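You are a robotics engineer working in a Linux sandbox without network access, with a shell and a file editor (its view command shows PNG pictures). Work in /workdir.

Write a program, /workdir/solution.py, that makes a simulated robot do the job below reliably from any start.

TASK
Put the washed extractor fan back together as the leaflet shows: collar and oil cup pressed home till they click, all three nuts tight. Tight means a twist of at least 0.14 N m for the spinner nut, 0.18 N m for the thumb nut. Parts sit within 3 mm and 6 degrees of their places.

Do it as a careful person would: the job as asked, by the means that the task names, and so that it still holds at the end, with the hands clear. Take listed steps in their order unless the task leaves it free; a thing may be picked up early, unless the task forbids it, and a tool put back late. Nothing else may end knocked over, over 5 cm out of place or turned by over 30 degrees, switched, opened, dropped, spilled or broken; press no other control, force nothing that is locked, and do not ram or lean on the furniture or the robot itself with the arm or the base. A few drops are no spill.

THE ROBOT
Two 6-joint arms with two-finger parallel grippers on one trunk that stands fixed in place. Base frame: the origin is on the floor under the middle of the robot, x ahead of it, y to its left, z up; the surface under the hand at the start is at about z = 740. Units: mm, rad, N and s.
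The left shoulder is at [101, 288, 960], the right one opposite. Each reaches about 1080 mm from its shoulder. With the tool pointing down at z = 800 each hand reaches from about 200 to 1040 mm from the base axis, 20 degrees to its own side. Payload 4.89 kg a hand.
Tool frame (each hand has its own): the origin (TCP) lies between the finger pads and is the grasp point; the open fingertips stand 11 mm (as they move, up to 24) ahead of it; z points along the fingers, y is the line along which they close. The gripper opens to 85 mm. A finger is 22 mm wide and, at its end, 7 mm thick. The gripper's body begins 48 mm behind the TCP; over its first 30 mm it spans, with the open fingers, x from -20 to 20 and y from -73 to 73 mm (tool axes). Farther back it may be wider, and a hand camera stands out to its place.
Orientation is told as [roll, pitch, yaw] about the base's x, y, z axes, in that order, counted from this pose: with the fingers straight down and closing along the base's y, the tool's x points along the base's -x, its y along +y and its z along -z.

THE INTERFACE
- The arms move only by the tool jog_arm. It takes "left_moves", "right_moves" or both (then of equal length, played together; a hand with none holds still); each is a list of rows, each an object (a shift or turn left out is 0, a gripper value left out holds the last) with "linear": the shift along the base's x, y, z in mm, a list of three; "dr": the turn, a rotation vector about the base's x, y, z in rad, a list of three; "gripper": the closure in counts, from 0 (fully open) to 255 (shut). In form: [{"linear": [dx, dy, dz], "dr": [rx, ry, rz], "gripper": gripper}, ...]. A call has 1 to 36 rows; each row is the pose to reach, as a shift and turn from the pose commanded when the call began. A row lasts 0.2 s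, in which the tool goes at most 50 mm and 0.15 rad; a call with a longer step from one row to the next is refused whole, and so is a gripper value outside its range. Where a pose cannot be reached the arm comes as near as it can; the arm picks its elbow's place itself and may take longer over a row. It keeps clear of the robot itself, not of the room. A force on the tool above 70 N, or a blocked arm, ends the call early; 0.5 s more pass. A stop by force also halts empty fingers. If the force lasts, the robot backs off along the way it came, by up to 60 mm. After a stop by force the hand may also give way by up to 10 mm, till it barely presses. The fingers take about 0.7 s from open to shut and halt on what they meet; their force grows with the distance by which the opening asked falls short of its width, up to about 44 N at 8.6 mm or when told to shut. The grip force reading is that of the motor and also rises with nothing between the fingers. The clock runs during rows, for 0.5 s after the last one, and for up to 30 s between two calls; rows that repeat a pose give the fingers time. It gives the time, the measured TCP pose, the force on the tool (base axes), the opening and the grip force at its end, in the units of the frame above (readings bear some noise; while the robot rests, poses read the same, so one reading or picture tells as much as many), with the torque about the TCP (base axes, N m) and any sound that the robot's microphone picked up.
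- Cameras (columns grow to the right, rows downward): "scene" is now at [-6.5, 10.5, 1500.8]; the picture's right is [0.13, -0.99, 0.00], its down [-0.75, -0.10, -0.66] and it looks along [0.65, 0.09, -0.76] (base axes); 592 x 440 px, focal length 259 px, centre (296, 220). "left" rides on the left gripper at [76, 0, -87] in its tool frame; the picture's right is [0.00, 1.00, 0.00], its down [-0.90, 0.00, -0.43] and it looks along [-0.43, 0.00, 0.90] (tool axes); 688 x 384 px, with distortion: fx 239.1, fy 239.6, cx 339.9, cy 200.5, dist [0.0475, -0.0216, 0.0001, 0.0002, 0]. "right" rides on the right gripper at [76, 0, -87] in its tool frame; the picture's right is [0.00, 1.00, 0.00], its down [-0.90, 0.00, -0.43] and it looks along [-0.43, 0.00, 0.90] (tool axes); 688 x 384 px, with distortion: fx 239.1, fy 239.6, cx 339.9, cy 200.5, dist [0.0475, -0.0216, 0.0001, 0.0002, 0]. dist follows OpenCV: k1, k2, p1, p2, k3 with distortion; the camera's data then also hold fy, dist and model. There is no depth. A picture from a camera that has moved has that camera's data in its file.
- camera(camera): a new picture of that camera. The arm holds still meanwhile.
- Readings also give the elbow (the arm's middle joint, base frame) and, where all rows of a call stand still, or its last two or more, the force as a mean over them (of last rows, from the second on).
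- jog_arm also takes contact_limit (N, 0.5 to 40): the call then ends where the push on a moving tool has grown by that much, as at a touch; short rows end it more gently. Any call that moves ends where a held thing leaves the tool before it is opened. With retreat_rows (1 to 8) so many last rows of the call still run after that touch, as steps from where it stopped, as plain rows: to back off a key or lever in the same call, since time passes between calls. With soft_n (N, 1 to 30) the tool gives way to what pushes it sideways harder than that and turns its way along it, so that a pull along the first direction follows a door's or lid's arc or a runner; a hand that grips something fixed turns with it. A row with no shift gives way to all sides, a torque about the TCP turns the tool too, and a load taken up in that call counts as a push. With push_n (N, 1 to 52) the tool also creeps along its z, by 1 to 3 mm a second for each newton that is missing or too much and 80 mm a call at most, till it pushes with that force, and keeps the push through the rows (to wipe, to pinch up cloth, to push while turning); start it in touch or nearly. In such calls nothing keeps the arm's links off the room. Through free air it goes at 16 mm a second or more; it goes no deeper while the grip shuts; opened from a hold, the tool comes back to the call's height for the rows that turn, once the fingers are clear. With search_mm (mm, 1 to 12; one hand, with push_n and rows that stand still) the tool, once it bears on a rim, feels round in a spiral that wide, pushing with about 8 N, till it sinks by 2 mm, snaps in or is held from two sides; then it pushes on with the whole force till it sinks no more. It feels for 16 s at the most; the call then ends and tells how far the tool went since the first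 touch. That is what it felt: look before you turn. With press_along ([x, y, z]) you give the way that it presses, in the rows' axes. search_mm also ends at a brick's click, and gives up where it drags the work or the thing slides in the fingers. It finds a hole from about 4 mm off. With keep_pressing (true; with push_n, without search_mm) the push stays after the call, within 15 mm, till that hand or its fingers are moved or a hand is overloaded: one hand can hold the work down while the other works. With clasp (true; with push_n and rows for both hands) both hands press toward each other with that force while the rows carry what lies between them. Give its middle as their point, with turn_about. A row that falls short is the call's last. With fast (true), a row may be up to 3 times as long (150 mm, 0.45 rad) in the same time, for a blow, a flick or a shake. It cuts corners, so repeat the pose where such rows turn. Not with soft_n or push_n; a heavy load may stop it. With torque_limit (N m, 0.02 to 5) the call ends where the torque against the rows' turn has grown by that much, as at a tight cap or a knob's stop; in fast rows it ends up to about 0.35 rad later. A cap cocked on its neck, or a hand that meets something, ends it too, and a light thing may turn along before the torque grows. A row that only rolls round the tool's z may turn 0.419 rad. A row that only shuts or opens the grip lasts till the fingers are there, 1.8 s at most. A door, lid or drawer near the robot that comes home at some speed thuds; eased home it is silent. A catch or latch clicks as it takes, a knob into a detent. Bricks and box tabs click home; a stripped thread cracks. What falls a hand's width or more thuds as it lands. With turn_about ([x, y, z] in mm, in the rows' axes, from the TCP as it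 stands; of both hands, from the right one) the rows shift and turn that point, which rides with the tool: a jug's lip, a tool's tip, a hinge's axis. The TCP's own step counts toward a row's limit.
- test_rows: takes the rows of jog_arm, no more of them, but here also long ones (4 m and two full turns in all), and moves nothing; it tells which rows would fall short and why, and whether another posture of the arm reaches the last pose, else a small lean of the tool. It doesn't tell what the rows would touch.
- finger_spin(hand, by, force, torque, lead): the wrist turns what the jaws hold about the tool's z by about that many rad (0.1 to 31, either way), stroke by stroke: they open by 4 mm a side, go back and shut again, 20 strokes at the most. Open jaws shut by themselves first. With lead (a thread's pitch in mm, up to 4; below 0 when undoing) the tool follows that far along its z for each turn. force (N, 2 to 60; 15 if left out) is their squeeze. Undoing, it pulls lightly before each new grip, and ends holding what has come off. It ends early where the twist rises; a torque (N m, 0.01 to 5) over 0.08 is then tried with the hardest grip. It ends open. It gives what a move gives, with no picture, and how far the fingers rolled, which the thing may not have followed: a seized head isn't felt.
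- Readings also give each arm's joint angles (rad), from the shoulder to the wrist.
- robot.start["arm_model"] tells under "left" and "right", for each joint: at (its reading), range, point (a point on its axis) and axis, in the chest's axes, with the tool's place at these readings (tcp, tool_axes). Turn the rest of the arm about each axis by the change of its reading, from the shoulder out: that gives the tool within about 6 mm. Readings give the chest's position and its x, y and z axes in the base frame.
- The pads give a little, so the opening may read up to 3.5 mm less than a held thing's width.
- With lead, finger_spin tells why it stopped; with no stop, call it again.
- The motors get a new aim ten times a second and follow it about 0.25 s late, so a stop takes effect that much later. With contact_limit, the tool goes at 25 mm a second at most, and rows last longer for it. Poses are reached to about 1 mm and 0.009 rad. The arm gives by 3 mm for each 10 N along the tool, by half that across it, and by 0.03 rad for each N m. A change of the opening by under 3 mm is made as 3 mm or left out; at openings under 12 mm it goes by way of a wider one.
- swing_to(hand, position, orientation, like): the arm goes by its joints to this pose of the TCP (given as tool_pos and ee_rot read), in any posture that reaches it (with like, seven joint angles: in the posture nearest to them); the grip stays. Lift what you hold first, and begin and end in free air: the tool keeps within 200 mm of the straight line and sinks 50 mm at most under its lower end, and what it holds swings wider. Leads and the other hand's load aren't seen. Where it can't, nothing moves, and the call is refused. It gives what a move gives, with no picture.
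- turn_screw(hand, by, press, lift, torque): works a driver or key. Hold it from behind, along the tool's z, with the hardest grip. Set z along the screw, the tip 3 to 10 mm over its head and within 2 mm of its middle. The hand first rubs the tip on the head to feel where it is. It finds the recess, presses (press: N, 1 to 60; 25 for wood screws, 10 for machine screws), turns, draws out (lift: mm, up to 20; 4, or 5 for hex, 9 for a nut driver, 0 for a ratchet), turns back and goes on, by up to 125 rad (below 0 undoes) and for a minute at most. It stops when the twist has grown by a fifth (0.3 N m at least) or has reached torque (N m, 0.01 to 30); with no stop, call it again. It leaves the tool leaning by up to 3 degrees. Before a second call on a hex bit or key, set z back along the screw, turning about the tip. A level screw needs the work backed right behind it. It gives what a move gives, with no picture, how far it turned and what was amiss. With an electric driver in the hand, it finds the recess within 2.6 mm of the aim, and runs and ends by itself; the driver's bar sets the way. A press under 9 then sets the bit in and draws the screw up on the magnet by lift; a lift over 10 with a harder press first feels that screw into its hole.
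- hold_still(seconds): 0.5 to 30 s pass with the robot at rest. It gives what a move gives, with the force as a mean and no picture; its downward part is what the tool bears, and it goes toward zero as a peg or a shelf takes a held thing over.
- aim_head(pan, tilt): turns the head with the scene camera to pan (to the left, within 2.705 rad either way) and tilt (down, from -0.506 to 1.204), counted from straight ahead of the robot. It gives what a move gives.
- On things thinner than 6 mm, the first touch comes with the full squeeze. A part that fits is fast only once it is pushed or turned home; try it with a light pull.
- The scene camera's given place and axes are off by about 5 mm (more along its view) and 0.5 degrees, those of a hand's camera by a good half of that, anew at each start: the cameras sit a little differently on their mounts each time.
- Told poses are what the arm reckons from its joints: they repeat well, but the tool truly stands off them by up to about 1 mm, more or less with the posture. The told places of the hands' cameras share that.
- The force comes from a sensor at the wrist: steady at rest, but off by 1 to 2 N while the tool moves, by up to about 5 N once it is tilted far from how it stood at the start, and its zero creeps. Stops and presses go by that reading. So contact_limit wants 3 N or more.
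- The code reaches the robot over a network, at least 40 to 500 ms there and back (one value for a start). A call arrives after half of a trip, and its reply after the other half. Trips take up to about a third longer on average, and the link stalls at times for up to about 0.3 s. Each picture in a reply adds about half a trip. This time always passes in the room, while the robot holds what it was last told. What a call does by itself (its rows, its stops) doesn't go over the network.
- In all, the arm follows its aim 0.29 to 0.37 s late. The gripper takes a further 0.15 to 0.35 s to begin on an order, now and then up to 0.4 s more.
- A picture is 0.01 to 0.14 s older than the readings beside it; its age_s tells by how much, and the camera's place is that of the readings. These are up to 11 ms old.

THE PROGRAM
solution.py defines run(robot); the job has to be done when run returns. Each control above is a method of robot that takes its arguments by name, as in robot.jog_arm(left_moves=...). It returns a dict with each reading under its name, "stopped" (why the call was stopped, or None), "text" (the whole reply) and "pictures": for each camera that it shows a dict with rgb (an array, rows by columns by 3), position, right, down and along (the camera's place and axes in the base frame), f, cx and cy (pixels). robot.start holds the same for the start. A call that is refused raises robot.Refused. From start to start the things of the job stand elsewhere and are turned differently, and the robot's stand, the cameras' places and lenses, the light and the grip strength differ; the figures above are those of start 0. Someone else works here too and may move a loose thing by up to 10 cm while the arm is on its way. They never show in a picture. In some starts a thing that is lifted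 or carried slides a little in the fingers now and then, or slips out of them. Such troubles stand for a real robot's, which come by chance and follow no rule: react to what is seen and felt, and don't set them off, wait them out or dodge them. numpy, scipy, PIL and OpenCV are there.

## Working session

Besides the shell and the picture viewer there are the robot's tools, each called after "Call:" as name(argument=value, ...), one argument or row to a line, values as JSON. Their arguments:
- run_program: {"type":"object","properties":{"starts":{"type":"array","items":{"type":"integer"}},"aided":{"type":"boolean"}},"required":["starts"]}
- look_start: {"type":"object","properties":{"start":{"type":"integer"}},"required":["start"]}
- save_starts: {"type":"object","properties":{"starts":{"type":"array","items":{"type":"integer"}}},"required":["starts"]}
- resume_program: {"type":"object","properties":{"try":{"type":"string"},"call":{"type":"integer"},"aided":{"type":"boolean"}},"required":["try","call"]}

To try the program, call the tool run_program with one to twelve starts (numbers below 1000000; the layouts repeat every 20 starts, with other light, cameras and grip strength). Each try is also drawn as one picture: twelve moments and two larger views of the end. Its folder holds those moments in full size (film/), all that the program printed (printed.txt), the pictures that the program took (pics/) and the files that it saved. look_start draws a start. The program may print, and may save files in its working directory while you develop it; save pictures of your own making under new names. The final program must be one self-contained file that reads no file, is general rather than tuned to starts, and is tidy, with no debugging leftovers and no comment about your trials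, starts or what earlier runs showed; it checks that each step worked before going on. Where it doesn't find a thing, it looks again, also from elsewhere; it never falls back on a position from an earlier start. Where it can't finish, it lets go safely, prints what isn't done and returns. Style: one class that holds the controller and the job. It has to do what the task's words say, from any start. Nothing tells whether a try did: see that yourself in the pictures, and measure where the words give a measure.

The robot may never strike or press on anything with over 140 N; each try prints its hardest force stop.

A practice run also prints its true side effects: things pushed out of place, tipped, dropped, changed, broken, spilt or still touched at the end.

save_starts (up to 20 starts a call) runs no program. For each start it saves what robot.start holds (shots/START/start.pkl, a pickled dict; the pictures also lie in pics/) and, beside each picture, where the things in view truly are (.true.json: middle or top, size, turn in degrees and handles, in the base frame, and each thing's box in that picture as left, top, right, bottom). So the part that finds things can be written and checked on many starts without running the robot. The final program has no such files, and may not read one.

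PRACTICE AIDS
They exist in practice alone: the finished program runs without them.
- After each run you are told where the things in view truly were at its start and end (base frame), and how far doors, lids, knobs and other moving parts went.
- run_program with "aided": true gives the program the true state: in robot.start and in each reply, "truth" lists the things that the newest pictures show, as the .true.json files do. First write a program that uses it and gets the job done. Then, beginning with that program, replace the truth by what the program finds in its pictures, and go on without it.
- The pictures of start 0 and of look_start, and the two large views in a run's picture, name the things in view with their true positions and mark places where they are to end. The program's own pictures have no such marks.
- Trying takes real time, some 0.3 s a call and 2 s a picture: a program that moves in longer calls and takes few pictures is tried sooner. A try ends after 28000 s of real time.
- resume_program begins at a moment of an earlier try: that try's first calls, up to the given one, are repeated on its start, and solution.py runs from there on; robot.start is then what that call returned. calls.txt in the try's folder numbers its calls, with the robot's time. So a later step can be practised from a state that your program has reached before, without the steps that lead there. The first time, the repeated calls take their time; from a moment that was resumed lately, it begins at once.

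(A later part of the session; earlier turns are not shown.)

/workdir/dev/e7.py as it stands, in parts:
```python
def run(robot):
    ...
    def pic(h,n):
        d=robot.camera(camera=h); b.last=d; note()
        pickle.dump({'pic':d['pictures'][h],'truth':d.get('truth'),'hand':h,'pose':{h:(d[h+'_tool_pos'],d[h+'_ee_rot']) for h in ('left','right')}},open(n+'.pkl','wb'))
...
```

Call:
run_program(
  starts=[1,2,3,4,5,6,7,8,9,10,11,12],
  aided=true,
)

```text
start 1: the program crashed; ended at 4 s after 3 calls; force stops 0; side effects: none; picture: runs/008_start1/film.png
truly, at the start (base frame, mm): fan frame middle [643.0, -15.0, 785.0], turned 6.0 degrees; fan propeller middle [656.0, -327.0, 756.0], turned -46.0 degrees; fan guard middle [782.0, 283.0, 774.0], turned -115.0 degrees; shaft collar middle [450.0, -23.0, 746.0], turned -99.0 degrees; spinner nut middle [488.0, -94.0, 753.0], turned -165.0 degrees; oil cup middle [488.0, -196.0, 755.0], turned 113.0 degrees; thumb nut middle [440.0, 83.0, 750.0], turned 13.0 degrees; thumb nut middle [407.0, 166.0, 750.0], turned -52.0 degrees; brass nut middle [587.0, 510.0, 749.0], turned -90.0 degrees; brass nut middle [507.0, 510.0, 749.0], turned -90.0 degrees; leaflet middle [885.0, -125.0, 873.0], turned -88.0 degrees
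truly, at the end (base frame, mm): fan frame middle [643.0, -15.0, 785.0], turned 6.0 degrees; fan propeller middle [656.0, -327.0, 756.0], turned -46.0 degrees; fan guard middle [782.0, 283.0, 774.0], turned -115.0 degrees; shaft collar middle [450.0, -23.0, 746.0], turned -99.0 degrees; spinner nut middle [488.0, -94.0, 753.0], turned -165.0 degrees; oil cup middle [488.0, -196.0, 755.0], turned 113.0 degrees; thumb nut middle [440.0, 83.0, 750.0], turned 13.0 degrees; thumb nut middle [407.0, 166.0, 750.0], turned -52.0 degrees; chestnut dish middle [512.0, -490.0, 758.0], turned -50.0 degrees; brass nut middle [507.0, 510.0, 749.0], turned -90.0 degrees; lotus root dish middle [597.0, -490.0, 758.0], turned -170.0 degrees
Traceback (most recent call last):
  File "solution.py", line 86, in run
    mv('left',[x,230,1080]);mv('right',[x,-230,1080]);pic('left',f'sL{i}');pic('right',f'sR{i}')
                                                      ~~~^^^^^^^^^^^^^^^^^
  File "solution.py", line 79, in pic
    pickle.dump({'pic':d['pictures'][h],'truth':d.get('truth'),'hand':h,'pose':{h:(d[h+'_tool_pos'],d[h+'_ee_rot']) for h in ('left','right')}},open(n+'.pkl','wb'))
                                                                                   ~^^^^^^^^^^^^^^^
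KeyError: 'left_tool_pos'

start 2: the program crashed; ended at 4 s after 3 calls; force stops 0; side effects: none; picture: runs/008_start2/film.png
truly, at the start (base frame, mm): fan frame middle [596.0, 95.0, 785.0], turned -85.0 degrees; fan propeller middle [663.0, -196.0, 756.0], turned -33.0 degrees; fan guard middle [719.0, 361.0, 774.0], turned -83.0 degrees; shaft collar middle [758.0, -29.0, 746.0], turned -107.0 degrees; spinner nut middle [426.0, 89.0, 753.0], turned -75.0 degrees; oil cup middle [404.0, -274.0, 755.0], turned -36.0 degrees; thumb nut middle [464.0, 290.0, 750.0], turned 90.0 degrees; thumb nut middle [362.0, 75.0, 750.0], turned 41.0 degrees; brass nut middle [507.0, 560.0, 749.0], turned -90.0 degrees; brass nut middle [587.0, 560.0, 749.0], turned -90.0 degrees; cross bar middle [547.0, 630.0, 748.0], turned 0.0 degrees; radish round middle [422.0, 746.0, 757.0], turned -90.0 degrees
truly, at the end (base frame, mm): fan frame middle [596.0, 95.0, 785.0], turned -85.0 degrees; fan propeller middle [663.0, -196.0, 756.0], turned -33.0 degrees; fan guard middle [719.0, 361.0, 774.0], turned -83.0 degrees; shaft collar middle [758.0, -29.0, 746.0], turned -107.0 degrees; spinner nut middle [426.0, 89.0, 753.0], turned -75.0 degrees; oil cup middle [404.0, -274.0, 755.0], turned -36.0 degrees; thumb nut middle [464.0, 290.0, 750.0], turned 90.0 degrees; thumb nut middle [362.0, 75.0, 750.0], turned 41.0 degrees; chestnut dish middle [512.0, -440.0, 758.0], turned -50.0 degrees; lotus root dish middle [597.0, -440.0, 758.0], turned -170.0 degrees; omelette dish middle [512.0, -525.0, 758.0], turned 110.0 degrees
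Traceback (most recent call last):
  File "solution.py", line 86, in run
    mv('left',[x,230,1080]);mv('right',[x,-230,1080]);pic('left',f'sL{i}');pic('right',f'sR{i}')
                                                      ~~~^^^^^^^^^^^^^^^^^
  File "solution.py", line 79, in pic
    pickle.dump({'pic':d['pictures'][h],'truth':d.get('truth'),'hand':h,'pose':{h:(d[h+'_tool_pos'],d[h+'_ee_rot']) for h in ('left','right')}},open(n+'.pkl','wb'))
                                                                                   ~^^^^^^^^^^^^^^^
KeyError: 'left_tool_pos'

start 3: the program crashed; ended at 6 s after 3 calls; force stops 0; side effects: none; picture: runs/008_start3/film.png
truly, at the start (base frame, mm): fan frame middle [635.0, 54.0, 785.0], turned -80.0 degrees; fan propeller middle [603.0, -262.0, 756.0], turned -29.0 degrees; fan guard middle [751.0, 409.0, 774.0], turned 74.0 degrees; shaft collar middle [428.0, 38.0, 746.0], turned -123.0 degrees; spinner nut middle [429.0, -258.0, 753.0], turned -85.0 degrees; oil cup middle [422.0, 107.0, 755.0], turned -148.0 degrees; thumb nut middle [327.0, 113.0, 750.0], turned 16.0 degrees; thumb nut middle [390.0, 281.0, 750.0], turned 69.0 degrees; brass nut middle [587.0, 560.0, 749.0], turned -90.0 degrees; brass nut middle [507.0, 560.0, 749.0], turned -90.0 degrees; chestnut dish middle [512.0, -440.0, 758.0], turned -50.0 degrees; lotus root dish middle [597.0, -440.0, 758.0], turned -170.0 degrees; leaflet middle [891.0, -13.0, 873.0], turned -87.0 degrees; prawn dish middle [682.0, -440.0, 758.0], turned 70.0 degrees; cross bar middle [547.0, 630.0, 748.0], turned 0.0 degrees
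truly, at the end (base frame, mm): fan frame middle [635.0, 54.0, 785.0], turned -80.0 degrees; fan propeller middle [603.0, -262.0, 756.0], turned -29.0 degrees; fan guard middle [751.0, 409.0, 774.0], turned 74.0 degrees; shaft collar middle [428.0, 38.0, 746.0], turned -123.0 degrees; spinner nut middle [429.0, -258.0, 753.0], turned -85.0 degrees; oil cup middle [422.0, 107.0, 755.0], turned -148.0 degrees; thumb nut middle [327.0, 113.0, 750.0], turned 16.0 degrees; thumb nut middle [390.0, 281.0, 750.0], turned 69.0 degrees; chestnut dish middle [512.0, -440.0, 758.0], turned -50.0 degrees; lotus root dish middle [597.0, -440.0, 758.0], turned -170.0 degrees; omelette dish middle [512.0, -525.0, 758.0], turned 110.0 degrees
Traceback (most recent call last):
  File "solution.py", line 86, in run
    mv('left',[x,230,1080]);mv('right',[x,-230,1080]);pic('left',f'sL{i}');pic('right',f'sR{i}')
                                                      ~~~^^^^^^^^^^^^^^^^^
  File "solution.py", line 79, in pic
    pickle.dump({'pic':d['pictures'][h],'truth':d.get('truth'),'hand':h,'pose':{h:(d[h+'_tool_pos'],d[h+'_ee_rot']) for h in ('left','right')}},open(n+'.pkl','wb'))
                                                                                   ~^^^^^^^^^^^^^^^
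KeyError: 'left_tool_pos'

start 4: the program crashed; ended at 5 s after 3 calls; force stops 0; side effects: none; picture: runs/008_start4/film.png
truly, at the start (base frame, mm): fan frame middle [730.0, 57.0, 785.0], turned -83.0 degrees; fan propeller middle [779.0, -290.0, 756.0], turned -93.0 degrees; fan guard middle [699.0, 352.0, 774.0], turned 167.0 degrees; shaft collar middle [613.0, -116.0, 746.0], turned -80.0 degrees; spinner nut middle [580.0, -311.0, 753.0], turned 163.0 degrees; oil cup middle [785.0, -100.0, 755.0], turned 151.0 degrees; thumb nut middle [498.0, 348.0, 750.0], turned 155.0 degrees; thumb nut middle [506.0, 140.0, 750.0], turned -124.0 degrees; brass nut middle [687.0, 560.0, 749.0], turned -90.0 degrees; brass nut middle [607.0, 560.0, 749.0], turned -90.0 degrees; cross bar middle [647.0, 630.0, 748.0], turned 0.0 degrees
truly, at the end (base frame, mm): fan frame middle [730.0, 57.0, 785.0], turned -83.0 degrees; fan propeller middle [779.0, -290.0, 756.0], turned -93.0 degrees; fan guard middle [699.0, 352.0, 774.0], turned 167.0 degrees; shaft collar middle [613.0, -116.0, 746.0], turned -80.0 degrees; spinner nut middle [580.0, -311.0, 753.0], turned 163.0 degrees; oil cup middle [785.0, -100.0, 755.0], turned 151.0 degrees; thumb nut middle [498.0, 348.0, 750.0], turned 155.0 degrees; thumb nut middle [506.0, 140.0, 750.0], turned -124.0 degrees; chestnut dish middle [612.0, -440.0, 758.0], turned -50.0 degrees
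Traceback (most recent call last):
  File "solution.py", line 86, in run
    mv('left',[x,230,1080]);mv('right',[x,-230,1080]);pic('left',f'sL{i}');pic('right',f'sR{i}')
                                                      ~~~^^^^^^^^^^^^^^^^^
  File "solution.py", line 79, in pic
    pickle.dump({'pic':d['pictures'][h],'truth':d.get('truth'),'hand':h,'pose':{h:(d[h+'_tool_pos'],d[h+'_ee_rot']) for h in ('left','right')}},open(n+'.pkl','wb'))
                                                                                   ~^^^^^^^^^^^^^^^
KeyError: 'left_tool_pos'

start 5: the program crashed; ended at 5 s after 3 calls; force stops 0; side effects: none; picture: runs/008_start5/film.png
truly, at the start (base frame, mm): fan frame middle [775.0, 76.0, 785.0], turned 1.0 degrees; fan propeller middle [774.0, -189.0, 756.0], turned 112.0 degrees; fan guard middle [742.0, 368.0, 774.0], turned 80.0 degrees; shaft collar middle [616.0, 187.0, 746.0], turned -54.0 degrees; spinner nut middle [635.0, -261.0, 753.0], turned 31.0 degrees; oil cup middle [641.0, -84.0, 755.0], turned -108.0 degrees; thumb nut middle [626.0, 60.0, 750.0], turned -77.0 degrees; thumb nut middle [509.0, 238.0, 750.0], turned 48.0 degrees; brass nut middle [657.0, 560.0, 749.0], turned -90.0 degrees; chestnut dish middle [662.0, -440.0, 758.0], turned -50.0 degrees; brass nut middle [737.0, 560.0, 749.0], turned -90.0 degrees; lotus root dish middle [747.0, -440.0, 758.0], turned -170.0 degrees; cross bar middle [697.0, 630.0, 748.0], turned 0.0 degrees
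truly, at the end (base frame, mm): fan frame middle [775.0, 76.0, 785.0], turned 1.0 degrees; fan propeller middle [774.0, -189.0, 756.0], turned 112.0 degrees; fan guard middle [742.0, 368.0, 774.0], turned 80.0 degrees; shaft collar middle [616.0, 187.0, 746.0], turned -54.0 degrees; spinner nut middle [635.0, -261.0, 753.0], turned 31.0 degrees; oil cup middle [641.0, -84.0, 755.0], turned -108.0 degrees; thumb nut middle [626.0, 60.0, 750.0], turned -77.0 degrees; thumb nut middle [509.0, 238.0, 750.0], turned 48.0 degrees
Traceback (most recent call last):
  File "solution.py", line 86, in run
    mv('left',[x,230,1080]);mv('right',[x,-230,1080]);pic('left',f'sL{i}');pic('right',f'sR{i}')
                                                      ~~~^^^^^^^^^^^^^^^^^
  File "solution.py", line 79, in pic
    pickle.dump({'pic':d['pictures'][h],'truth':d.get('truth'),'hand':h,'pose':{h:(d[h+'_tool_pos'],d[h+'_ee_rot']) for h in ('left','right')}},open(n+'.pkl','wb'))
                                                                                   ~^^^^^^^^^^^^^^^
KeyError: 'left_tool_pos'

start 6: the program crashed; ended at 5 s after 3 calls; force stops 0; side effects: none; picture: runs/008_start6/film.png
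truly, at the start (base frame, mm): fan frame middle [726.0, -33.0, 785.0], turned -90.0 degrees; fan propeller middle [745.0, -282.0, 756.0], turned -91.0 degrees; fan guard middle [516.0, 233.0, 774.0], turned 89.0 degrees; shaft collar middle [547.0, -322.0, 746.0], turned 40.0 degrees; spinner nut middle [627.0, -236.0, 753.0], turned 167.0 degrees; oil cup middle [448.0, -301.0, 755.0], turned 112.0 degrees; thumb nut middle [466.0, 41.0, 750.0], turned -72.0 degrees; thumb nut middle [525.0, -34.0, 750.0], turned 110.0 degrees; lotus root dish middle [697.0, -540.0, 758.0], turned -170.0 degrees; chestnut dish middle [612.0, -540.0, 758.0], turned -50.0 degrees; prawn dish middle [782.0, -540.0, 758.0], turned 70.0 degrees; brass nut middle [607.0, 460.0, 749.0], turned -90.0 degrees; roe dish middle [697.0, -625.0, 758.0], turned -130.0 degrees; omelette dish middle [612.0, -625.0, 758.0], turned 110.0 degrees; leaflet middle [996.0, -96.0, 873.0], turned -91.0 degrees; pea dish middle [782.0, -625.0, 758.0], turned -10.0 degrees
truly, at the end (base frame, mm): fan frame middle [726.0, -33.0, 785.0], turned -90.0 degrees; fan propeller middle [745.0, -282.0, 756.0], turned -91.0 degrees; fan guard middle [516.0, 233.0, 774.0], turned 89.0 degrees; shaft collar middle [547.0, -322.0, 746.0], turned 40.0 degrees; spinner nut middle [627.0, -236.0, 753.0], turned 167.0 degrees; oil cup middle [448.0, -301.0, 755.0], turned 112.0 degrees; thumb nut middle [466.0, 41.0, 750.0], turned -72.0 degrees; thumb nut middle [525.0, -34.0, 750.0], turned 110.0 degrees; brass nut middle [607.0, 460.0, 749.0], turned -90.0 degrees
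Traceback (most recent call last):
  File "solution.py", line 86, in run
    mv('left',[x,230,1080]);mv('right',[x,-230,1080]);pic('left',f'sL{i}');pic('right',f'sR{i}')
                                                      ~~~^^^^^^^^^^^^^^^^^
  File "solution.py", line 79, in pic
    pickle.dump({'pic':d['pictures'][h],'truth':d.get('truth'),'hand':h,'pose':{h:(d[h+'_tool_pos'],d[h+'_ee_rot']) for h in ('left','right')}},open(n+'.pkl','wb'))
                                                                                   ~^^^^^^^^^^^^^^^
KeyError: 'left_tool_pos'

start 7: the program crashed; ended at 5 s after 3 calls; force stops 0; side effects: none; picture: runs/008_start7/film.png
truly, at the start (base frame, mm): fan frame middle [604.0, 42.0, 785.0], turned -89.0 degrees; fan propeller middle [654.0, -240.0, 756.0], turned 171.0 degrees; fan guard middle [517.0, 310.0, 774.0], turned -110.0 degrees; shaft collar middle [391.0, -190.0, 746.0], turned 15.0 degrees; spinner nut middle [535.0, -167.0, 753.0], turned 88.0 degrees; oil cup middle [418.0, -23.0, 755.0], turned 87.0 degrees; thumb nut middle [442.0, -104.0, 750.0], turned 30.0 degrees; thumb nut middle [564.0, -109.0, 750.0], turned -163.0 degrees; lotus root dish middle [597.0, -440.0, 758.0], turned -170.0 degrees; chestnut dish middle [512.0, -440.0, 758.0], turned -50.0 degrees; prawn dish middle [682.0, -440.0, 758.0], turned 70.0 degrees; leaflet middle [881.0, -7.0, 873.0], turned -93.0 degrees; roe dish middle [597.0, -525.0, 758.0], turned -130.0 degrees; omelette dish middle [512.0, -525.0, 758.0], turned 110.0 degrees; pea dish middle [682.0, -525.0, 758.0], turned -10.0 degrees; brass nut middle [587.0, 560.0, 749.0], turned -90.0 degrees
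truly, at the end (base frame, mm): fan frame middle [604.0, 42.0, 785.0], turned -89.0 degrees; fan propeller middle [654.0, -240.0, 756.0], turned 171.0 degrees; fan guard middle [517.0, 310.0, 774.0], turned -110.0 degrees; shaft collar middle [391.0, -190.0, 746.0], turned 15.0 degrees; spinner nut middle [535.0, -167.0, 753.0], turned 88.0 degrees; oil cup middle [418.0, -23.0, 755.0], turned 87.0 degrees; thumb nut middle [442.0, -104.0, 750.0], turned 30.0 degrees; thumb nut middle [564.0, -109.0, 750.0], turned -163.0 degrees; chestnut dish middle [512.0, -440.0, 758.0], turned -50.0 degrees; lotus root dish middle [597.0, -440.0, 758.0], turned -170.0 degrees; omelette dish middle [512.0, -525.0, 758.0], turned 110.0 degrees
Traceback (most recent call last):
  File "solution.py", line 86, in run
    mv('left',[x,230,1080]);mv('right',[x,-230,1080]);pic('left',f'sL{i}');pic('right',f'sR{i}')
                                                      ~~~^^^^^^^^^^^^^^^^^
  File "solution.py", line 79, in pic
    pickle.dump({'pic':d['pictures'][h],'truth':d.get('truth'),'hand':h,'pose':{h:(d[h+'_tool_pos'],d[h+'_ee_rot']) for h in ('left','right')}},open(n+'.pkl','wb'))
                                                                                   ~^^^^^^^^^^^^^^^
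KeyError: 'left_tool_pos'

start 8: the program crashed; ended at 5 s after 3 calls; force stops 0; side effects: none; picture: runs/008_start8/film.png
truly, at the start (base frame, mm): fan frame middle [530.0, -108.0, 785.0], turned 170.0 degrees; fan propeller middle [682.0, -348.0, 756.0], turned -94.0 degrees; fan guard middle [725.0, 223.0, 774.0], turned -80.0 degrees; shaft collar middle [352.0, -220.0, 746.0], turned 24.0 degrees; spinner nut middle [495.0, -335.0, 753.0], turned 80.0 degrees; oil cup middle [699.0, -227.0, 755.0], turned 139.0 degrees; thumb nut middle [725.0, -1.0, 750.0], turned -32.0 degrees; thumb nut middle [664.0, 67.0, 750.0], turned -10.0 degrees; brass nut middle [507.0, 410.0, 749.0], turned -90.0 degrees; brass nut middle [587.0, 410.0, 749.0], turned -90.0 degrees
truly, at the end (base frame, mm): fan frame middle [530.0, -108.0, 785.0], turned 170.0 degrees; fan propeller middle [682.0, -348.0, 756.0], turned -94.0 degrees; fan guard middle [725.0, 223.0, 774.0], turned -80.0 degrees; shaft collar middle [352.0, -220.0, 746.0], turned 24.0 degrees; spinner nut middle [495.0, -335.0, 753.0], turned 80.0 degrees; oil cup middle [699.0, -227.0, 755.0], turned 139.0 degrees; thumb nut middle [725.0, -1.0, 750.0], turned -32.0 degrees; thumb nut middle [664.0, 67.0, 750.0], turned -10.0 degrees; brass nut middle [507.0, 410.0, 749.0], turned -90.0 degrees; brass nut middle [587.0, 410.0, 749.0], turned -90.0 degrees; cross bar middle [547.0, 480.0, 748.0], turned 0.0 degrees
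Traceback (most recent call last):
  File "solution.py", line 86, in run
    mv('left',[x,230,1080]);mv('right',[x,-230,1080]);pic('left',f'sL{i}');pic('right',f'sR{i}')
                                                      ~~~^^^^^^^^^^^^^^^^^
  File "solution.py", line 79, in pic
    pickle.dump({'pic':d['pictures'][h],'truth':d.get('truth'),'hand':h,'pose':{h:(d[h+'_tool_pos'],d[h+'_ee_rot']) for h in ('left','right')}},open(n+'.pkl','wb'))
                                                                                   ~^^^^^^^^^^^^^^^
KeyError: 'left_tool_pos'

start 9: the program crashed; ended at 5 s after 3 calls; force stops 0; side effects: none; picture: runs/008_start9/film.png
truly, at the start (base frame, mm): fan frame middle [723.0, 23.0, 785.0], turned -91.0 degrees; fan propeller middle [779.0, -202.0, 756.0], turned -62.0 degrees; fan guard middle [784.0, 288.0, 774.0], turned -10.0 degrees; shaft collar middle [529.0, 79.0, 746.0], turned 11.0 degrees; spinner nut middle [575.0, -135.0, 753.0], turned 112.0 degrees; oil cup middle [583.0, -229.0, 755.0], turned 34.0 degrees; thumb nut middle [575.0, 6.0, 750.0], turned 176.0 degrees; thumb nut middle [578.0, 182.0, 750.0], turned -64.0 degrees; chestnut dish middle [612.0, -490.0, 758.0], turned -50.0 degrees; brass nut middle [607.0, 510.0, 749.0], turned -90.0 degrees; lotus root dish middle [697.0, -490.0, 758.0], turned -170.0 degrees; leaflet middle [995.0, -78.0, 873.0], turned -88.0 degrees; brass nut middle [687.0, 510.0, 749.0], turned -90.0 degrees; prawn dish middle [782.0, -490.0, 758.0], turned 70.0 degrees
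truly, at the end (base frame, mm): fan frame middle [723.0, 23.0, 785.0], turned -91.0 degrees; fan propeller middle [779.0, -202.0, 756.0], turned -62.0 degrees; fan guard middle [784.0, 288.0, 774.0], turned -10.0 degrees; shaft collar middle [529.0, 79.0, 746.0], turned 11.0 degrees; spinner nut middle [575.0, -135.0, 753.0], turned 112.0 degrees; oil cup middle [583.0, -229.0, 755.0], turned 34.0 degrees; thumb nut middle [575.0, 6.0, 750.0], turned 176.0 degrees; thumb nut middle [578.0, 182.0, 750.0], turned -64.0 degrees
Traceback (most recent call last):
  File "solution.py", line 86, in run
    mv('left',[x,230,1080]);mv('right',[x,-230,1080]);pic('left',f'sL{i}');pic('right',f'sR{i}')
                                                      ~~~^^^^^^^^^^^^^^^^^
  File "solution.py", line 79, in pic
    pickle.dump({'pic':d['pictures'][h],'truth':d.get('truth'),'hand':h,'pose':{h:(d[h+'_tool_pos'],d[h+'_ee_rot']) for h in ('left','right')}},open(n+'.pkl','wb'))
                                                                                   ~^^^^^^^^^^^^^^^
KeyError: 'left_tool_pos'

start 10: the program crashed; ended at 4 s after 3 calls; force stops 0; side effects: none; picture: runs/008_start10/film.png
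truly, at the start (base frame, mm): fan frame middle [657.0, -50.0, 785.0], turned -90.0 degrees; fan propeller middle [613.0, -361.0, 756.0], turned -172.0 degrees; fan guard middle [736.0, 289.0, 774.0], turned 68.0 degrees; shaft collar middle [478.0, 46.0, 746.0], turned -130.0 degrees; spinner nut middle [512.0, -86.0, 753.0], turned 169.0 degrees; oil cup middle [527.0, -245.0, 755.0], turned -157.0 degrees; thumb nut middle [723.0, 102.0, 750.0], turned 90.0 degrees; thumb nut middle [419.0, 156.0, 750.0], turned 36.0 degrees; brass nut middle [637.0, 460.0, 749.0], turned -90.0 degrees; brass nut middle [557.0, 460.0, 749.0], turned -90.0 degrees; cross bar middle [597.0, 530.0, 748.0], turned 0.0 degrees; lotus root dish middle [647.0, -540.0, 758.0], turned -170.0 degrees; chestnut dish middle [562.0, -540.0, 758.0], turned -50.0 degrees
truly, at the end (base frame, mm): fan frame middle [657.0, -50.0, 785.0], turned -90.0 degrees; fan propeller middle [613.0, -361.0, 756.0], turned -172.0 degrees; fan guard middle [736.0, 289.0, 774.0], turned 68.0 degrees; shaft collar middle [478.0, 46.0, 746.0], turned -130.0 degrees; spinner nut middle [512.0, -86.0, 753.0], turned 169.0 degrees; oil cup middle [527.0, -245.0, 755.0], turned -157.0 degrees; thumb nut middle [723.0, 102.0, 750.0], turned 90.0 degrees; thumb nut middle [419.0, 156.0, 750.0], turned 36.0 degrees; brass nut middle [557.0, 460.0, 749.0], turned -90.0 degrees
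Traceback (most recent call last):
  File "solution.py", line 86, in run
    mv('left',[x,230,1080]);mv('right',[x,-230,1080]);pic('left',f'sL{i}');pic('right',f'sR{i}')
                                                      ~~~^^^^^^^^^^^^^^^^^
  File "solution.py", line 79, in pic
    pickle.dump({'pic':d['pictures'][h],'truth':d.get('truth'),'hand':h,'pose':{h:(d[h+'_tool_pos'],d[h+'_ee_rot']) for h in ('left','right')}},open(n+'.pkl','wb'))
                                                                                   ~^^^^^^^^^^^^^^^
KeyError: 'left_tool_pos'

start 11: the program crashed; ended at 4 s after 3 calls; force stops 0; side effects: none; picture: runs/008_start11/film.png
truly, at the start (base frame, mm): fan frame middle [583.0, -3.0, 785.0], turned -91.0 degrees; fan propeller middle [700.0, -327.0, 756.0], turned 99.0 degrees; fan guard middle [715.0, 295.0, 774.0], turned -164.0 degrees; shaft collar middle [417.0, -208.0, 746.0], turned -63.0 degrees; spinner nut middle [571.0, -266.0, 753.0], turned -10.0 degrees; oil cup middle [622.0, -192.0, 755.0], turned -21.0 degrees; thumb nut middle [421.0, 48.0, 750.0], turned -102.0 degrees; thumb nut middle [585.0, 137.0, 750.0], turned 92.0 degrees; chestnut dish middle [512.0, -490.0, 758.0], turned -50.0 degrees; lotus root dish middle [597.0, -490.0, 758.0], turned -170.0 degrees; prawn dish middle [682.0, -490.0, 758.0], turned 70.0 degrees; brass nut middle [587.0, 510.0, 749.0], turned -90.0 degrees; brass nut middle [507.0, 510.0, 749.0], turned -90.0 degrees; omelette dish middle [512.0, -575.0, 758.0], turned 110.0 degrees; leaflet middle [891.0, -60.0, 873.0], turned -90.0 degrees; roe dish middle [597.0, -575.0, 758.0], turned -130.0 degrees
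truly, at the end (base frame, mm): fan frame middle [583.0, -3.0, 785.0], turned -91.0 degrees; fan propeller middle [700.0, -327.0, 756.0], turned 99.0 degrees; fan guard middle [715.0, 295.0, 774.0], turned -164.0 degrees; shaft collar middle [417.0, -208.0, 746.0], turned -63.0 degrees; spinner nut middle [571.0, -266.0, 753.0], turned -10.0 degrees; oil cup middle [622.0, -192.0, 755.0], turned -21.0 degrees; thumb nut middle [421.0, 48.0, 750.0], turned -102.0 degrees; thumb nut middle [585.0, 137.0, 750.0], turned 92.0 degrees; chestnut dish middle [512.0, -490.0, 758.0], turned -50.0 degrees; brass nut middle [507.0, 510.0, 749.0], turned -90.0 degrees; lotus root dish middle [597.0, -490.0, 758.0], turned -170.0 degrees
Traceback (most recent call last):
  File "solution.py", line 86, in run
    mv('left',[x,230,1080]);mv('right',[x,-230,1080]);pic('left',f'sL{i}');pic('right',f'sR{i}')
                                                      ~~~^^^^^^^^^^^^^^^^^
  File "solution.py", line 79, in pic
    pickle.dump({'pic':d['pictures'][h],'truth':d.get('truth'),'hand':h,'pose':{h:(d[h+'_tool_pos'],d[h+'_ee_rot']) for h in ('left','right')}},open(n+'.pkl','wb'))
                                                                                   ~^^^^^^^^^^^^^^^
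KeyError: 'left_tool_pos'

start 12: the program crashed; ended at 5 s after 3 calls; force stops 0; side effects: none; picture: runs/008_start12/film.png
truly, at the start (base frame, mm): fan frame middle [634.0, -3.0, 785.0], turned 6.0 degrees; fan propeller middle [681.0, -272.0, 756.0], turned -126.0 degrees; fan guard middle [658.0, 240.0, 774.0], turned -178.0 degrees; shaft collar middle [378.0, -81.0, 746.0], turned -178.0 degrees; spinner nut middle [429.0, -120.0, 753.0], turned -78.0 degrees; oil cup middle [427.0, -280.0, 755.0], turned -34.0 degrees; thumb nut middle [371.0, 259.0, 750.0], turned -94.0 degrees; thumb nut middle [325.0, 144.0, 750.0], turned 56.0 degrees; brass nut middle [587.0, 460.0, 749.0], turned -90.0 degrees; brass nut middle [507.0, 460.0, 749.0], turned -90.0 degrees; cross bar middle [547.0, 530.0, 748.0], turned 0.0 degrees; leaflet middle [899.0, -149.0, 873.0], turned -90.0 degrees
truly, at the end (base frame, mm): fan frame middle [634.0, -3.0, 785.0], turned 6.0 degrees; fan propeller middle [681.0, -272.0, 756.0], turned -126.0 degrees; fan guard middle [658.0, 240.0, 774.0], turned -178.0 degrees; shaft collar middle [378.0, -81.0, 746.0], turned -178.0 degrees; spinner nut middle [429.0, -120.0, 753.0], turned -78.0 degrees; oil cup middle [427.0, -280.0, 755.0], turned -34.0 degrees; thumb nut middle [371.0, 259.0, 750.0], turned -94.0 degrees; thumb nut middle [325.0, 144.0, 750.0], turned 56.0 degrees; brass nut middle [507.0, 460.0, 749.0], turned -90.0 degrees; brass nut middle [587.0, 460.0, 749.0], turned -90.0 degrees
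Traceback (most recent call last):
  File "solution.py", line 86, in run
    mv('left',[x,230,1080]);mv('right',[x,-230,1080]);pic('left',f'sL{i}');pic('right',f'sR{i}')
                                                      ~~~^^^^^^^^^^^^^^^^^
  File "solution.py", line 79, in pic
    pickle.dump({'pic':d['pictures'][h],'truth':d.get('truth'),'hand':h,'pose':{h:(d[h+'_tool_pos'],d[h+'_ee_rot']) for h in ('left','right')}},open(n+'.pkl','wb'))
                                                                                   ~^^^^^^^^^^^^^^^
KeyError: 'left_tool_pos'
```

```bash
cd /workdir; rm -rf runs/008*; sed -i "s/d=robot.camera(camera=h); b.last=d; note()/d=robot.camera(camera=h); b.last['truth']=d.get('truth',[]); note()/; s/'pose':{h:(d\[h+'_tool_pos'\],d\[h+'_ee_rot'\])/'pose':{h:(b.last[h+'_tool_pos'],b.last[h+'_ee_rot'])/" dev/e7.py; grep -n "def pic" -A3 dev/e7.py; cat dev/base.py dev/e7.py > solution.py
```

```text
7:    def pic(h,n):
8-        d=robot.camera(camera=h); b.last['truth']=d.get('truth',[]); note()
9-        pickle.dump({'pic':d['pictures'][h],'truth':d.get('truth'),'hand':h,'pose':{h:(b.last[h+'_tool_pos'],b.last[h+'_ee_rot']) for h in ('left','right')}},open(n+'.pkl','wb'))
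10-    def mv(h,p,yaw=0,grip=None):
```

Call:
run_program(
  starts=[2,5,8,11,13,14,17,18,19],
  aided=true,
)

```text
start 2: the program ran to its end; ended at 82 s after 54 calls; force stops 0; side effects: none; picture: runs/009_start2/film.png
truly, at the start (base frame, mm): fan frame middle [596.0, 95.0, 785.0], turned -85.0 degrees; fan propeller middle [663.0, -196.0, 756.0], turned -33.0 degrees; fan guard middle [719.0, 361.0, 774.0], turned -83.0 degrees; shaft collar middle [758.0, -29.0, 746.0], turned -107.0 degrees; spinner nut middle [426.0, 89.0, 753.0], turned -75.0 degrees; oil cup middle [404.0, -274.0, 755.0], turned -36.0 degrees; thumb nut middle [464.0, 290.0, 750.0], turned 90.0 degrees; thumb nut middle [362.0, 75.0, 750.0], turned 41.0 degrees; brass nut middle [507.0, 560.0, 749.0], turned -90.0 degrees; brass nut middle [587.0, 560.0, 749.0], turned -90.0 degrees; cross bar middle [547.0, 630.0, 748.0], turned 0.0 degrees; radish round middle [422.0, 746.0, 757.0], turned -90.0 degrees
truly, at the end (base frame, mm): fan frame middle [596.0, 95.0, 785.0], turned -85.0 degrees; fan propeller middle [663.0, -196.0, 756.0], turned -33.0 degrees; fan guard middle [719.0, 361.0, 774.0], turned -83.0 degrees; shaft collar middle [758.0, -29.0, 746.0], turned -107.0 degrees; spinner nut middle [426.0, 89.0, 753.0], turned -75.0 degrees; oil cup middle [404.0, -274.0, 755.0], turned -36.0 degrees; thumb nut middle [464.0, 290.0, 750.0], turned 90.0 degrees; thumb nut middle [362.0, 75.0, 750.0], turned 41.0 degrees; omelette dish middle [512.0, -525.0, 758.0], turned 110.0 degrees; chestnut dish middle [512.0, -440.0, 758.0], turned -50.0 degrees; fish cake dish middle [512.0, -610.0, 758.0], turned 30.0 degrees; roe dish middle [597.0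, -525.0, 758.0], turned -130.0 degrees; lotus root dish middle [597.0, -440.0, 758.0], turned -170.0 degrees; bean dish middle [597.0, -610.0, 758.0], turned -90.0 degrees; pea dish middle [682.0, -525.0, 758.0], turned -10.0 degrees; prawn dish middle [682.0, -440.0, 758.0], turned 70.0 degrees
[]

start 5: the program ran to its end; ended at 94 s after 54 calls; force stops 0; side effects: none; picture: runs/009_start5/film.png
truly, at the start (base frame, mm): fan frame middle [775.0, 76.0, 785.0], turned 1.0 degrees; fan propeller middle [774.0, -189.0, 756.0], turned 112.0 degrees; fan guard middle [742.0, 368.0, 774.0], turned 80.0 degrees; shaft collar middle [616.0, 187.0, 746.0], turned -54.0 degrees; spinner nut middle [635.0, -261.0, 753.0], turned 31.0 degrees; oil cup middle [641.0, -84.0, 755.0], turned -108.0 degrees; thumb nut middle [626.0, 60.0, 750.0], turned -77.0 degrees; thumb nut middle [509.0, 238.0, 750.0], turned 48.0 degrees; brass nut middle [657.0, 560.0, 749.0], turned -90.0 degrees; chestnut dish middle [662.0, -440.0, 758.0], turned -50.0 degrees; brass nut middle [737.0, 560.0, 749.0], turned -90.0 degrees; lotus root dish middle [747.0, -440.0, 758.0], turned -170.0 degrees; cross bar middle [697.0, 630.0, 748.0], turned 0.0 degrees
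truly, at the end (base frame, mm): fan frame middle [775.0, 76.0, 785.0], turned 1.0 degrees; fan propeller middle [774.0, -189.0, 756.0], turned 112.0 degrees; fan guard middle [742.0, 368.0, 774.0], turned 80.0 degrees; shaft collar middle [616.0, 187.0, 746.0], turned -54.0 degrees; spinner nut middle [635.0, -261.0, 753.0], turned 31.0 degrees; oil cup middle [641.0, -84.0, 755.0], turned -108.0 degrees; thumb nut middle [626.0, 60.0, 750.0], turned -77.0 degrees; thumb nut middle [509.0, 238.0, 750.0], turned 48.0 degrees; omelette dish middle [662.0, -525.0, 758.0], turned 110.0 degrees; chestnut dish middle [662.0, -440.0, 758.0], turned -50.0 degrees; fish cake dish middle [662.0, -610.0, 758.0], turned 30.0 degrees; roe dish middle [747.0, -525.0, 758.0], turned -130.0 degrees; lotus root dish middle [747.0, -440.0, 758.0], turned -170.0 degrees; bean dish middle [747.0, -610.0, 758.0], turned -90.0 degrees
SHORT right [np.float64(775.0), np.float64(76.0), 1050] 0 [ 769.4   64.2 1050.3] w 9 (row 9: joint 3 at its end (1 is at the shoulder); short by 14.0 mm and 0.0 rad)
right joints allow a turn about the tool's z of: [2.618, -3.491]
chest position: [0.0, -0.2, 959.9]
chest axes: [[1.0, 0.0001, 0.0001], [-0.0001, 1.0, 0.0001], [-0.0001, -0.0001, 1.0]]
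head pan, tilt: [0.269, 0.646]
[]

start 8: the program ran to its end; ended at 100 s after 54 calls; force stops 0; side effects: none; picture: runs/009_start8/film.png
truly, at the start (base frame, mm): fan frame middle [530.0, -108.0, 785.0], turned 170.0 degrees; fan propeller middle [682.0, -348.0, 756.0], turned -94.0 degrees; fan guard middle [725.0, 223.0, 774.0], turned -80.0 degrees; shaft collar middle [352.0, -220.0, 746.0], turned 24.0 degrees; spinner nut middle [495.0, -335.0, 753.0], turned 80.0 degrees; oil cup middle [699.0, -227.0, 755.0], turned 139.0 degrees; thumb nut middle [725.0, -1.0, 750.0], turned -32.0 degrees; thumb nut middle [664.0, 67.0, 750.0], turned -10.0 degrees; brass nut middle [507.0, 410.0, 749.0], turned -90.0 degrees; brass nut middle [587.0, 410.0, 749.0], turned -90.0 degrees
truly, at the end (base frame, mm): fan frame middle [530.0, -108.0, 785.0], turned 170.0 degrees; fan propeller middle [682.0, -348.0, 756.0], turned -94.0 degrees; fan guard middle [725.0, 223.0, 774.0], turned -80.0 degrees; shaft collar middle [352.0, -220.0, 746.0], turned 24.0 degrees; spinner nut middle [495.0, -335.0, 753.0], turned 80.0 degrees; oil cup middle [699.0, -227.0, 755.0], turned 139.0 degrees; thumb nut middle [725.0, -1.0, 750.0], turned -32.0 degrees; thumb nut middle [664.0, 67.0, 750.0], turned -10.0 degrees; chestnut dish middle [512.0, -590.0, 758.0], turned -50.0 degrees; lotus root dish middle [597.0, -590.0, 758.0], turned -170.0 degrees; omelette dish middle [512.0, -675.0, 758.0], turned 110.0 degrees; roe dish middle [597.0, -675.0, 758.0], turned -130.0 degrees; prawn dish middle [682.0, -590.0, 758.0], turned 70.0 degrees; leaflet middle [891.0, -160.0, 873.0], turned -90.0 degrees; fish cake dish middle [512.0, -760.0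, 758.0], turned 30.0 degrees; pea dish middle [682.0, -675.0, 758.0], turned -10.0 degrees
[]

start 11: the program ran to its end; ended at 83 s after 54 calls; force stops 0; side effects: none; picture: runs/009_start11/film.png
truly, at the start (base frame, mm): fan frame middle [583.0, -3.0, 785.0], turned -91.0 degrees; fan propeller middle [700.0, -327.0, 756.0], turned 99.0 degrees; fan guard middle [715.0, 295.0, 774.0], turned -164.0 degrees; shaft collar middle [417.0, -208.0, 746.0], turned -63.0 degrees; spinner nut middle [571.0, -266.0, 753.0], turned -10.0 degrees; oil cup middle [622.0, -192.0, 755.0], turned -21.0 degrees; thumb nut middle [421.0, 48.0, 750.0], turned -102.0 degrees; thumb nut middle [585.0, 137.0, 750.0], turned 92.0 degrees; chestnut dish middle [512.0, -490.0, 758.0], turned -50.0 degrees; lotus root dish middle [597.0, -490.0, 758.0], turned -170.0 degrees; prawn dish middle [682.0, -490.0, 758.0], turned 70.0 degrees; brass nut middle [587.0, 510.0, 749.0], turned -90.0 degrees; brass nut middle [507.0, 510.0, 749.0], turned -90.0 degrees; omelette dish middle [512.0, -575.0, 758.0], turned 110.0 degrees; leaflet middle [891.0, -60.0, 873.0], turned -90.0 degrees; roe dish middle [597.0, -575.0, 758.0], turned -130.0 degrees
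truly, at the end (base frame, mm): fan frame middle [583.0, -3.0, 785.0], turned -91.0 degrees; fan propeller middle [700.0, -327.0, 756.0], turned 99.0 degrees; fan guard middle [715.0, 295.0, 774.0], turned -164.0 degrees; shaft collar middle [417.0, -208.0, 746.0], turned -63.0 degrees; spinner nut middle [571.0, -266.0, 753.0], turned -10.0 degrees; oil cup middle [622.0, -192.0, 755.0], turned -21.0 degrees; thumb nut middle [421.0, 48.0, 750.0], turned -102.0 degrees; thumb nut middle [585.0, 137.0, 750.0], turned 92.0 degrees; chestnut dish middle [512.0, -490.0, 758.0], turned -50.0 degrees; omelette dish middle [512.0, -575.0, 758.0], turned 110.0 degrees; lotus root dish middle [597.0, -490.0, 758.0], turned -170.0 degrees; roe dish middle [597.0, -575.0, 758.0], turned -130.0 degrees; fish cake dish middle [512.0, -660.0, 758.0], turned 30.0 degrees; bean dish middle [597.0, -660.0, 758.0], turned -90.0 degrees; prawn dish middle [682.0, -490.0, 758.0], turned 70.0 degrees; pea dish middle [682.0, -575.0, 758.0], turned -10.0 degrees
[]

start 13: the program ran to its end; ended at 90 s after 54 calls; force stops 0; side effects: none; picture: runs/009_start13/film.png
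truly, at the start (base frame, mm): fan frame middle [595.0, 4.0, 785.0], turned 58.0 degrees; fan propeller middle [790.0, -235.0, 756.0], turned -90.0 degrees; fan guard middle [768.0, 315.0, 774.0], turned 59.0 degrees; shaft collar middle [796.0, -18.0, 746.0], turned -138.0 degrees; spinner nut middle [615.0, -376.0, 753.0], turned -14.0 degrees; oil cup middle [604.0, -255.0, 755.0], turned -25.0 degrees; thumb nut middle [372.0, 198.0, 750.0], turned 2.0 degrees; thumb nut middle [485.0, 215.0, 750.0], turned 168.0 degrees; brass nut middle [687.0, 510.0, 749.0], turned -90.0 degrees; brass nut middle [607.0, 510.0, 749.0], turned -90.0 degrees; cross bar middle [647.0, 580.0, 748.0], turned 0.0 degrees
truly, at the end (base frame, mm): fan frame middle [595.0, 4.0, 785.0], turned 58.0 degrees; fan propeller middle [790.0, -235.0, 756.0], turned -90.0 degrees; fan guard middle [768.0, 315.0, 774.0], turned 59.0 degrees; shaft collar middle [796.0, -18.0, 746.0], turned -138.0 degrees; spinner nut middle [615.0, -376.0, 753.0], turned -14.0 degrees; oil cup middle [604.0, -255.0, 755.0], turned -25.0 degrees; thumb nut middle [372.0, 198.0, 750.0], turned 2.0 degrees; thumb nut middle [485.0, 215.0, 750.0], turned 168.0 degrees; chestnut dish middle [612.0, -490.0, 758.0], turned -50.0 degrees; omelette dish middle [612.0, -575.0, 758.0], turned 110.0 degrees; fish cake dish middle [612.0, -660.0, 758.0], turned 30.0 degrees; lotus root dish middle [697.0, -490.0, 758.0], turned -170.0 degrees; roe dish middle [697.0, -575.0, 758.0], turned -130.0 degrees; bean dish middle [697.0, -660.0, 758.0], turned -90.0 degrees; brass nut middle [607.0, 510.0, 749.0], turned -90.0 degrees; prawn dish middle [782.0, -490.0, 758.0], turned 70.0 degrees
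[]

start 14: the program ran to its end; ended at 103 s after 54 calls; force stops 0; side effects: none; picture: runs/009_start14/film.png
truly, at the start (base frame, mm): fan frame middle [684.0, 87.0, 785.0], turned -93.0 degrees; fan propeller middle [699.0, -207.0, 756.0], turned 124.0 degrees; fan guard middle [764.0, 424.0, 774.0], turned -164.0 degrees; shaft collar middle [863.0, -10.0, 746.0], turned -82.0 degrees; spinner nut middle [484.0, 48.0, 753.0], turned 141.0 degrees; oil cup middle [536.0, 231.0, 755.0], turned 15.0 degrees; thumb nut middle [736.0, 241.0, 750.0], turned -144.0 degrees; thumb nut middle [836.0, 238.0, 750.0], turned -78.0 degrees; chestnut dish middle [612.0, -390.0, 758.0], turned -50.0 degrees; brass nut middle [607.0, 610.0, 749.0], turned -90.0 degrees; brass nut middle [687.0, 610.0, 749.0], turned -90.0 degrees; lotus root dish middle [697.0, -390.0, 758.0], turned -170.0 degrees; cross bar middle [647.0, 680.0, 748.0], turned 0.0 degrees; prawn dish middle [782.0, -390.0, 758.0], turned 70.0 degrees
truly, at the end (base frame, mm): fan frame middle [684.0, 87.0, 785.0], turned -93.0 degrees; fan propeller middle [699.0, -207.0, 756.0], turned 124.0 degrees; fan guard middle [764.0, 424.0, 774.0], turned -164.0 degrees; shaft collar middle [863.0, -10.0, 746.0], turned -82.0 degrees; spinner nut middle [484.0, 48.0, 753.0], turned 141.0 degrees; oil cup middle [536.0, 231.0, 755.0], turned 15.0 degrees; thumb nut middle [736.0, 241.0, 750.0], turned -144.0 degrees; thumb nut middle [836.0, 238.0, 750.0], turned -78.0 degrees; leaflet middle [991.0, 40.0, 873.0], turned -90.0 degrees; fish cake dish middle [612.0, -560.0, 758.0], turned 30.0 degrees; omelette dish middle [612.0, -475.0, 758.0], turned 110.0 degrees; chestnut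 dish middle [612.0, -390.0, 758.0], turned -50.0 degrees; bean dish middle [697.0, -560.0, 758.0], turned -90.0 degrees; roe dish middle [697.0, -475.0, 758.0], turned -130.0 degrees; lotus root dish middle [697.0, -390.0, 758.0], turned -170.0 degrees; kelp dish middle [782.0, -560.0, 758.0], turned 150.0 degrees
SHORT right [863.0, -10.0, 950] 0 [854.8  -7.9 950. ] w 6 (row 6: joint 3 at its end (1 is at the shoulder); short by 10.0 mm and 0.0 rad)
right joints allow a turn about the tool's z of: [2.618, -3.316]
chest position: [0.1, -0.1, 960.1]
chest axes: [[1.0, -0.0001, -0.0001], [0.0001, 1.0, 0.0001], [0.0001, -0.0001, 1.0]]
head pan, tilt: [0.131, 0.838]
SHORT right [np.float64(863.0), np.float64(-10.0), 950] 0 [860.9  -9.6 930.4] e arm can: row 3 (row 3: joint 3 at its end (1 is at the shoulder); short by 20.0 mm and 0.0 rad)
right joints allow a turn about the tool's z of: [2.618, -3.316]
chest position: [-0.1, -0.0, 960.1]
chest axes: [[1.0, 0.0, 0.0001], [0.0, 1.0, 0.0], [-0.0001, 0.0, 1.0]]
head pan, tilt: [0.131, 0.838]
[]

start 17: the program ran to its end; ended at 83 s after 54 calls; force stops 0; side effects: none; picture: runs/009_start17/film.png
truly, at the start (base frame, mm): fan frame middle [633.0, -44.0, 785.0], turned -80.0 degrees; fan propeller middle [669.0, -390.0, 756.0], turned 37.0 degrees; fan guard middle [763.0, 241.0, 774.0], turned 13.0 degrees; shaft collar middle [511.0, -216.0, 746.0], turned 164.0 degrees; spinner nut middle [517.0, -396.0, 753.0], turned -29.0 degrees; oil cup middle [460.0, -159.0, 755.0], turned 151.0 degrees; thumb nut middle [579.0, 160.0, 750.0], turned -167.0 degrees; thumb nut middle [466.0, 91.0, 750.0], turned 75.0 degrees; prawn dish middle [682.0, -540.0, 758.0], turned 70.0 degrees; lotus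 root dish middle [597.0, -540.0, 758.0], turned -170.0 degrees; leaflet middle [883.0, -114.0, 873.0], turned -90.0 degrees; chestnut dish middle [512.0, -540.0, 758.0], turned -50.0 degrees; pea dish middle [682.0, -625.0, 758.0], turned -10.0 degrees; roe dish middle [597.0, -625.0, 758.0], turned -130.0 degrees; brass nut middle [507.0, 460.0, 749.0], turned -90.0 degrees; brass nut middle [587.0, 460.0, 749.0], turned -90.0 degrees
truly, at the end (base frame, mm): fan frame middle [633.0, -44.0, 785.0], turned -80.0 degrees; fan propeller middle [669.0, -390.0, 756.0], turned 37.0 degrees; fan guard middle [763.0, 241.0, 774.0], turned 13.0 degrees; shaft collar middle [511.0, -216.0, 746.0], turned 164.0 degrees; spinner nut middle [517.0, -396.0, 753.0], turned -29.0 degrees; oil cup middle [460.0, -159.0, 755.0], turned 151.0 degrees; thumb nut middle [579.0, 160.0, 750.0], turned -167.0 degrees; thumb nut middle [466.0, 91.0, 750.0], turned 75.0 degrees; chestnut dish middle [512.0, -540.0, 758.0], turned -50.0 degrees; omelette dish middle [512.0, -625.0, 758.0], turned 110.0 degrees; lotus root dish middle [597.0, -540.0, 758.0], turned -170.0 degrees; roe dish middle [597.0, -625.0, 758.0], turned -130.0 degrees; fish cake dish middle [512.0, -710.0, 758.0], turned 30.0 degrees; prawn dish middle [682.0, -540.0, 758.0], turned 70.0 degrees; bean dish middle [597.0, -710.0, 758.0], turned -90.0 degrees; pea dish middle [682.0, -625.0, 758.0], turned -10.0 degrees
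[]

start 18: the program ran to its end; ended at 87 s after 54 calls; force stops 0; side effects: none; picture: runs/009_start18/film.png
truly, at the start (base frame, mm): fan frame middle [580.0, -133.0, 785.0], turned -107.0 degrees; fan propeller middle [677.0, -396.0, 756.0], turned 179.0 degrees; fan guard middle [644.0, 152.0, 774.0], turned 105.0 degrees; shaft collar middle [537.0, -384.0, 746.0], turned 95.0 degrees; spinner nut middle [454.0, -400.0, 753.0], turned 123.0 degrees; oil cup middle [286.0, -215.0, 755.0], turned -140.0 degrees; thumb nut middle [393.0, 143.0, 750.0], turned 101.0 degrees; thumb nut middle [391.0, 191.0, 750.0], turned -166.0 degrees; brass nut middle [587.0, 410.0, 749.0], turned -90.0 degrees; brass nut middle [507.0, 410.0, 749.0], turned -90.0 degrees; cross bar middle [547.0, 480.0, 748.0], turned 0.0 degrees; chestnut dish middle [512.0, -590.0, 758.0], turned -50.0 degrees; lotus root dish middle [597.0, -590.0, 758.0], turned -170.0 degrees; prawn dish middle [682.0, -590.0, 758.0], turned 70.0 degrees
truly, at the end (base frame, mm): fan frame middle [580.0, -133.0, 785.0], turned -107.0 degrees; fan propeller middle [677.0, -396.0, 756.0], turned 179.0 degrees; fan guard middle [644.0, 152.0, 774.0], turned 105.0 degrees; shaft collar middle [537.0, -384.0, 746.0], turned 95.0 degrees; spinner nut middle [454.0, -400.0, 753.0], turned 123.0 degrees; oil cup middle [286.0, -215.0, 755.0], turned -140.0 degrees; thumb nut middle [393.0, 143.0, 750.0], turned 101.0 degrees; thumb nut middle [391.0, 191.0, 750.0], turned -166.0 degrees; chestnut dish middle [512.0, -590.0, 758.0], turned -50.0 degrees; lotus root dish middle [597.0, -590.0, 758.0], turned -170.0 degrees; omelette dish middle [512.0, -675.0, 758.0],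 turned 110.0 degrees; roe dish middle [597.0, -675.0, 758.0], turned -130.0 degrees; prawn dish middle [682.0, -590.0, 758.0], turned 70.0 degrees; brass nut middle [507.0, 410.0, 749.0], turned -90.0 degrees; fish cake dish middle [512.0, -760.0, 758.0], turned 30.0 degrees; pea dish middle [682.0, -675.0, 758.0], turned -10.0 degrees
[]

start 19: the program ran to its end; ended at 104 s after 54 calls; force stops 0; side effects: none; picture: runs/009_start19/film.png
truly, at the start (base frame, mm): fan frame middle [449.0, -139.0, 785.0], turned 171.0 degrees; fan propeller middle [741.0, -334.0, 756.0], turned -90.0 degrees; fan guard middle [623.0, 184.0, 774.0], turned 173.0 degrees; shaft collar middle [634.0, -266.0, 746.0], turned 111.0 degrees; spinner nut middle [522.0, -410.0, 753.0], turned -155.0 degrees; oil cup middle [746.0, -184.0, 755.0], turned -82.0 degrees; thumb nut middle [471.0, 65.0, 750.0], turned -137.0 degrees; thumb nut middle [729.0, -110.0, 750.0], turned 149.0 degrees; chestnut dish middle [562.0, -590.0, 758.0], turned -50.0 degrees; lotus root dish middle [647.0, -590.0, 758.0], turned -170.0 degrees; omelette dish middle [562.0, -675.0, 758.0], turned 110.0 degrees; prawn dish middle [732.0, -590.0, 758.0], turned 70.0 degrees
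truly, at the end (base frame, mm): fan frame middle [449.0, -139.0, 785.0], turned 171.0 degrees; fan propeller middle [741.0, -334.0, 756.0], turned -90.0 degrees; fan guard middle [623.0, 184.0, 774.0], turned 173.0 degrees; shaft collar middle [634.0, -266.0, 746.0], turned 111.0 degrees; spinner nut middle [522.0, -410.0, 753.0], turned -155.0 degrees; oil cup middle [746.0, -184.0, 755.0], turned -82.0 degrees; thumb nut middle [471.0, 65.0, 750.0], turned -137.0 degrees; thumb nut middle [729.0, -110.0, 750.0], turned 149.0 degrees; chestnut dish middle [562.0, -590.0, 758.0], turned -50.0 degrees; omelette dish middle [562.0, -675.0, 758.0], turned 110.0 degrees; lotus root dish middle [647.0, -590.0, 758.0], turned -170.0 degrees; roe dish middle [647.0, -675.0, 758.0], turned -130.0 degrees; fish cake dish middle [562.0, -760.0, 758.0], turned 30.0 degrees; prawn dish middle [732.0, -590.0, 758.0], turned 70.0 degrees; bean dish middle [647.0, -760.0, 758.0], turned -90.0 degrees; pea dish middle [732.0, -675.0, 758.0], turned -10.0 degrees
[]
```

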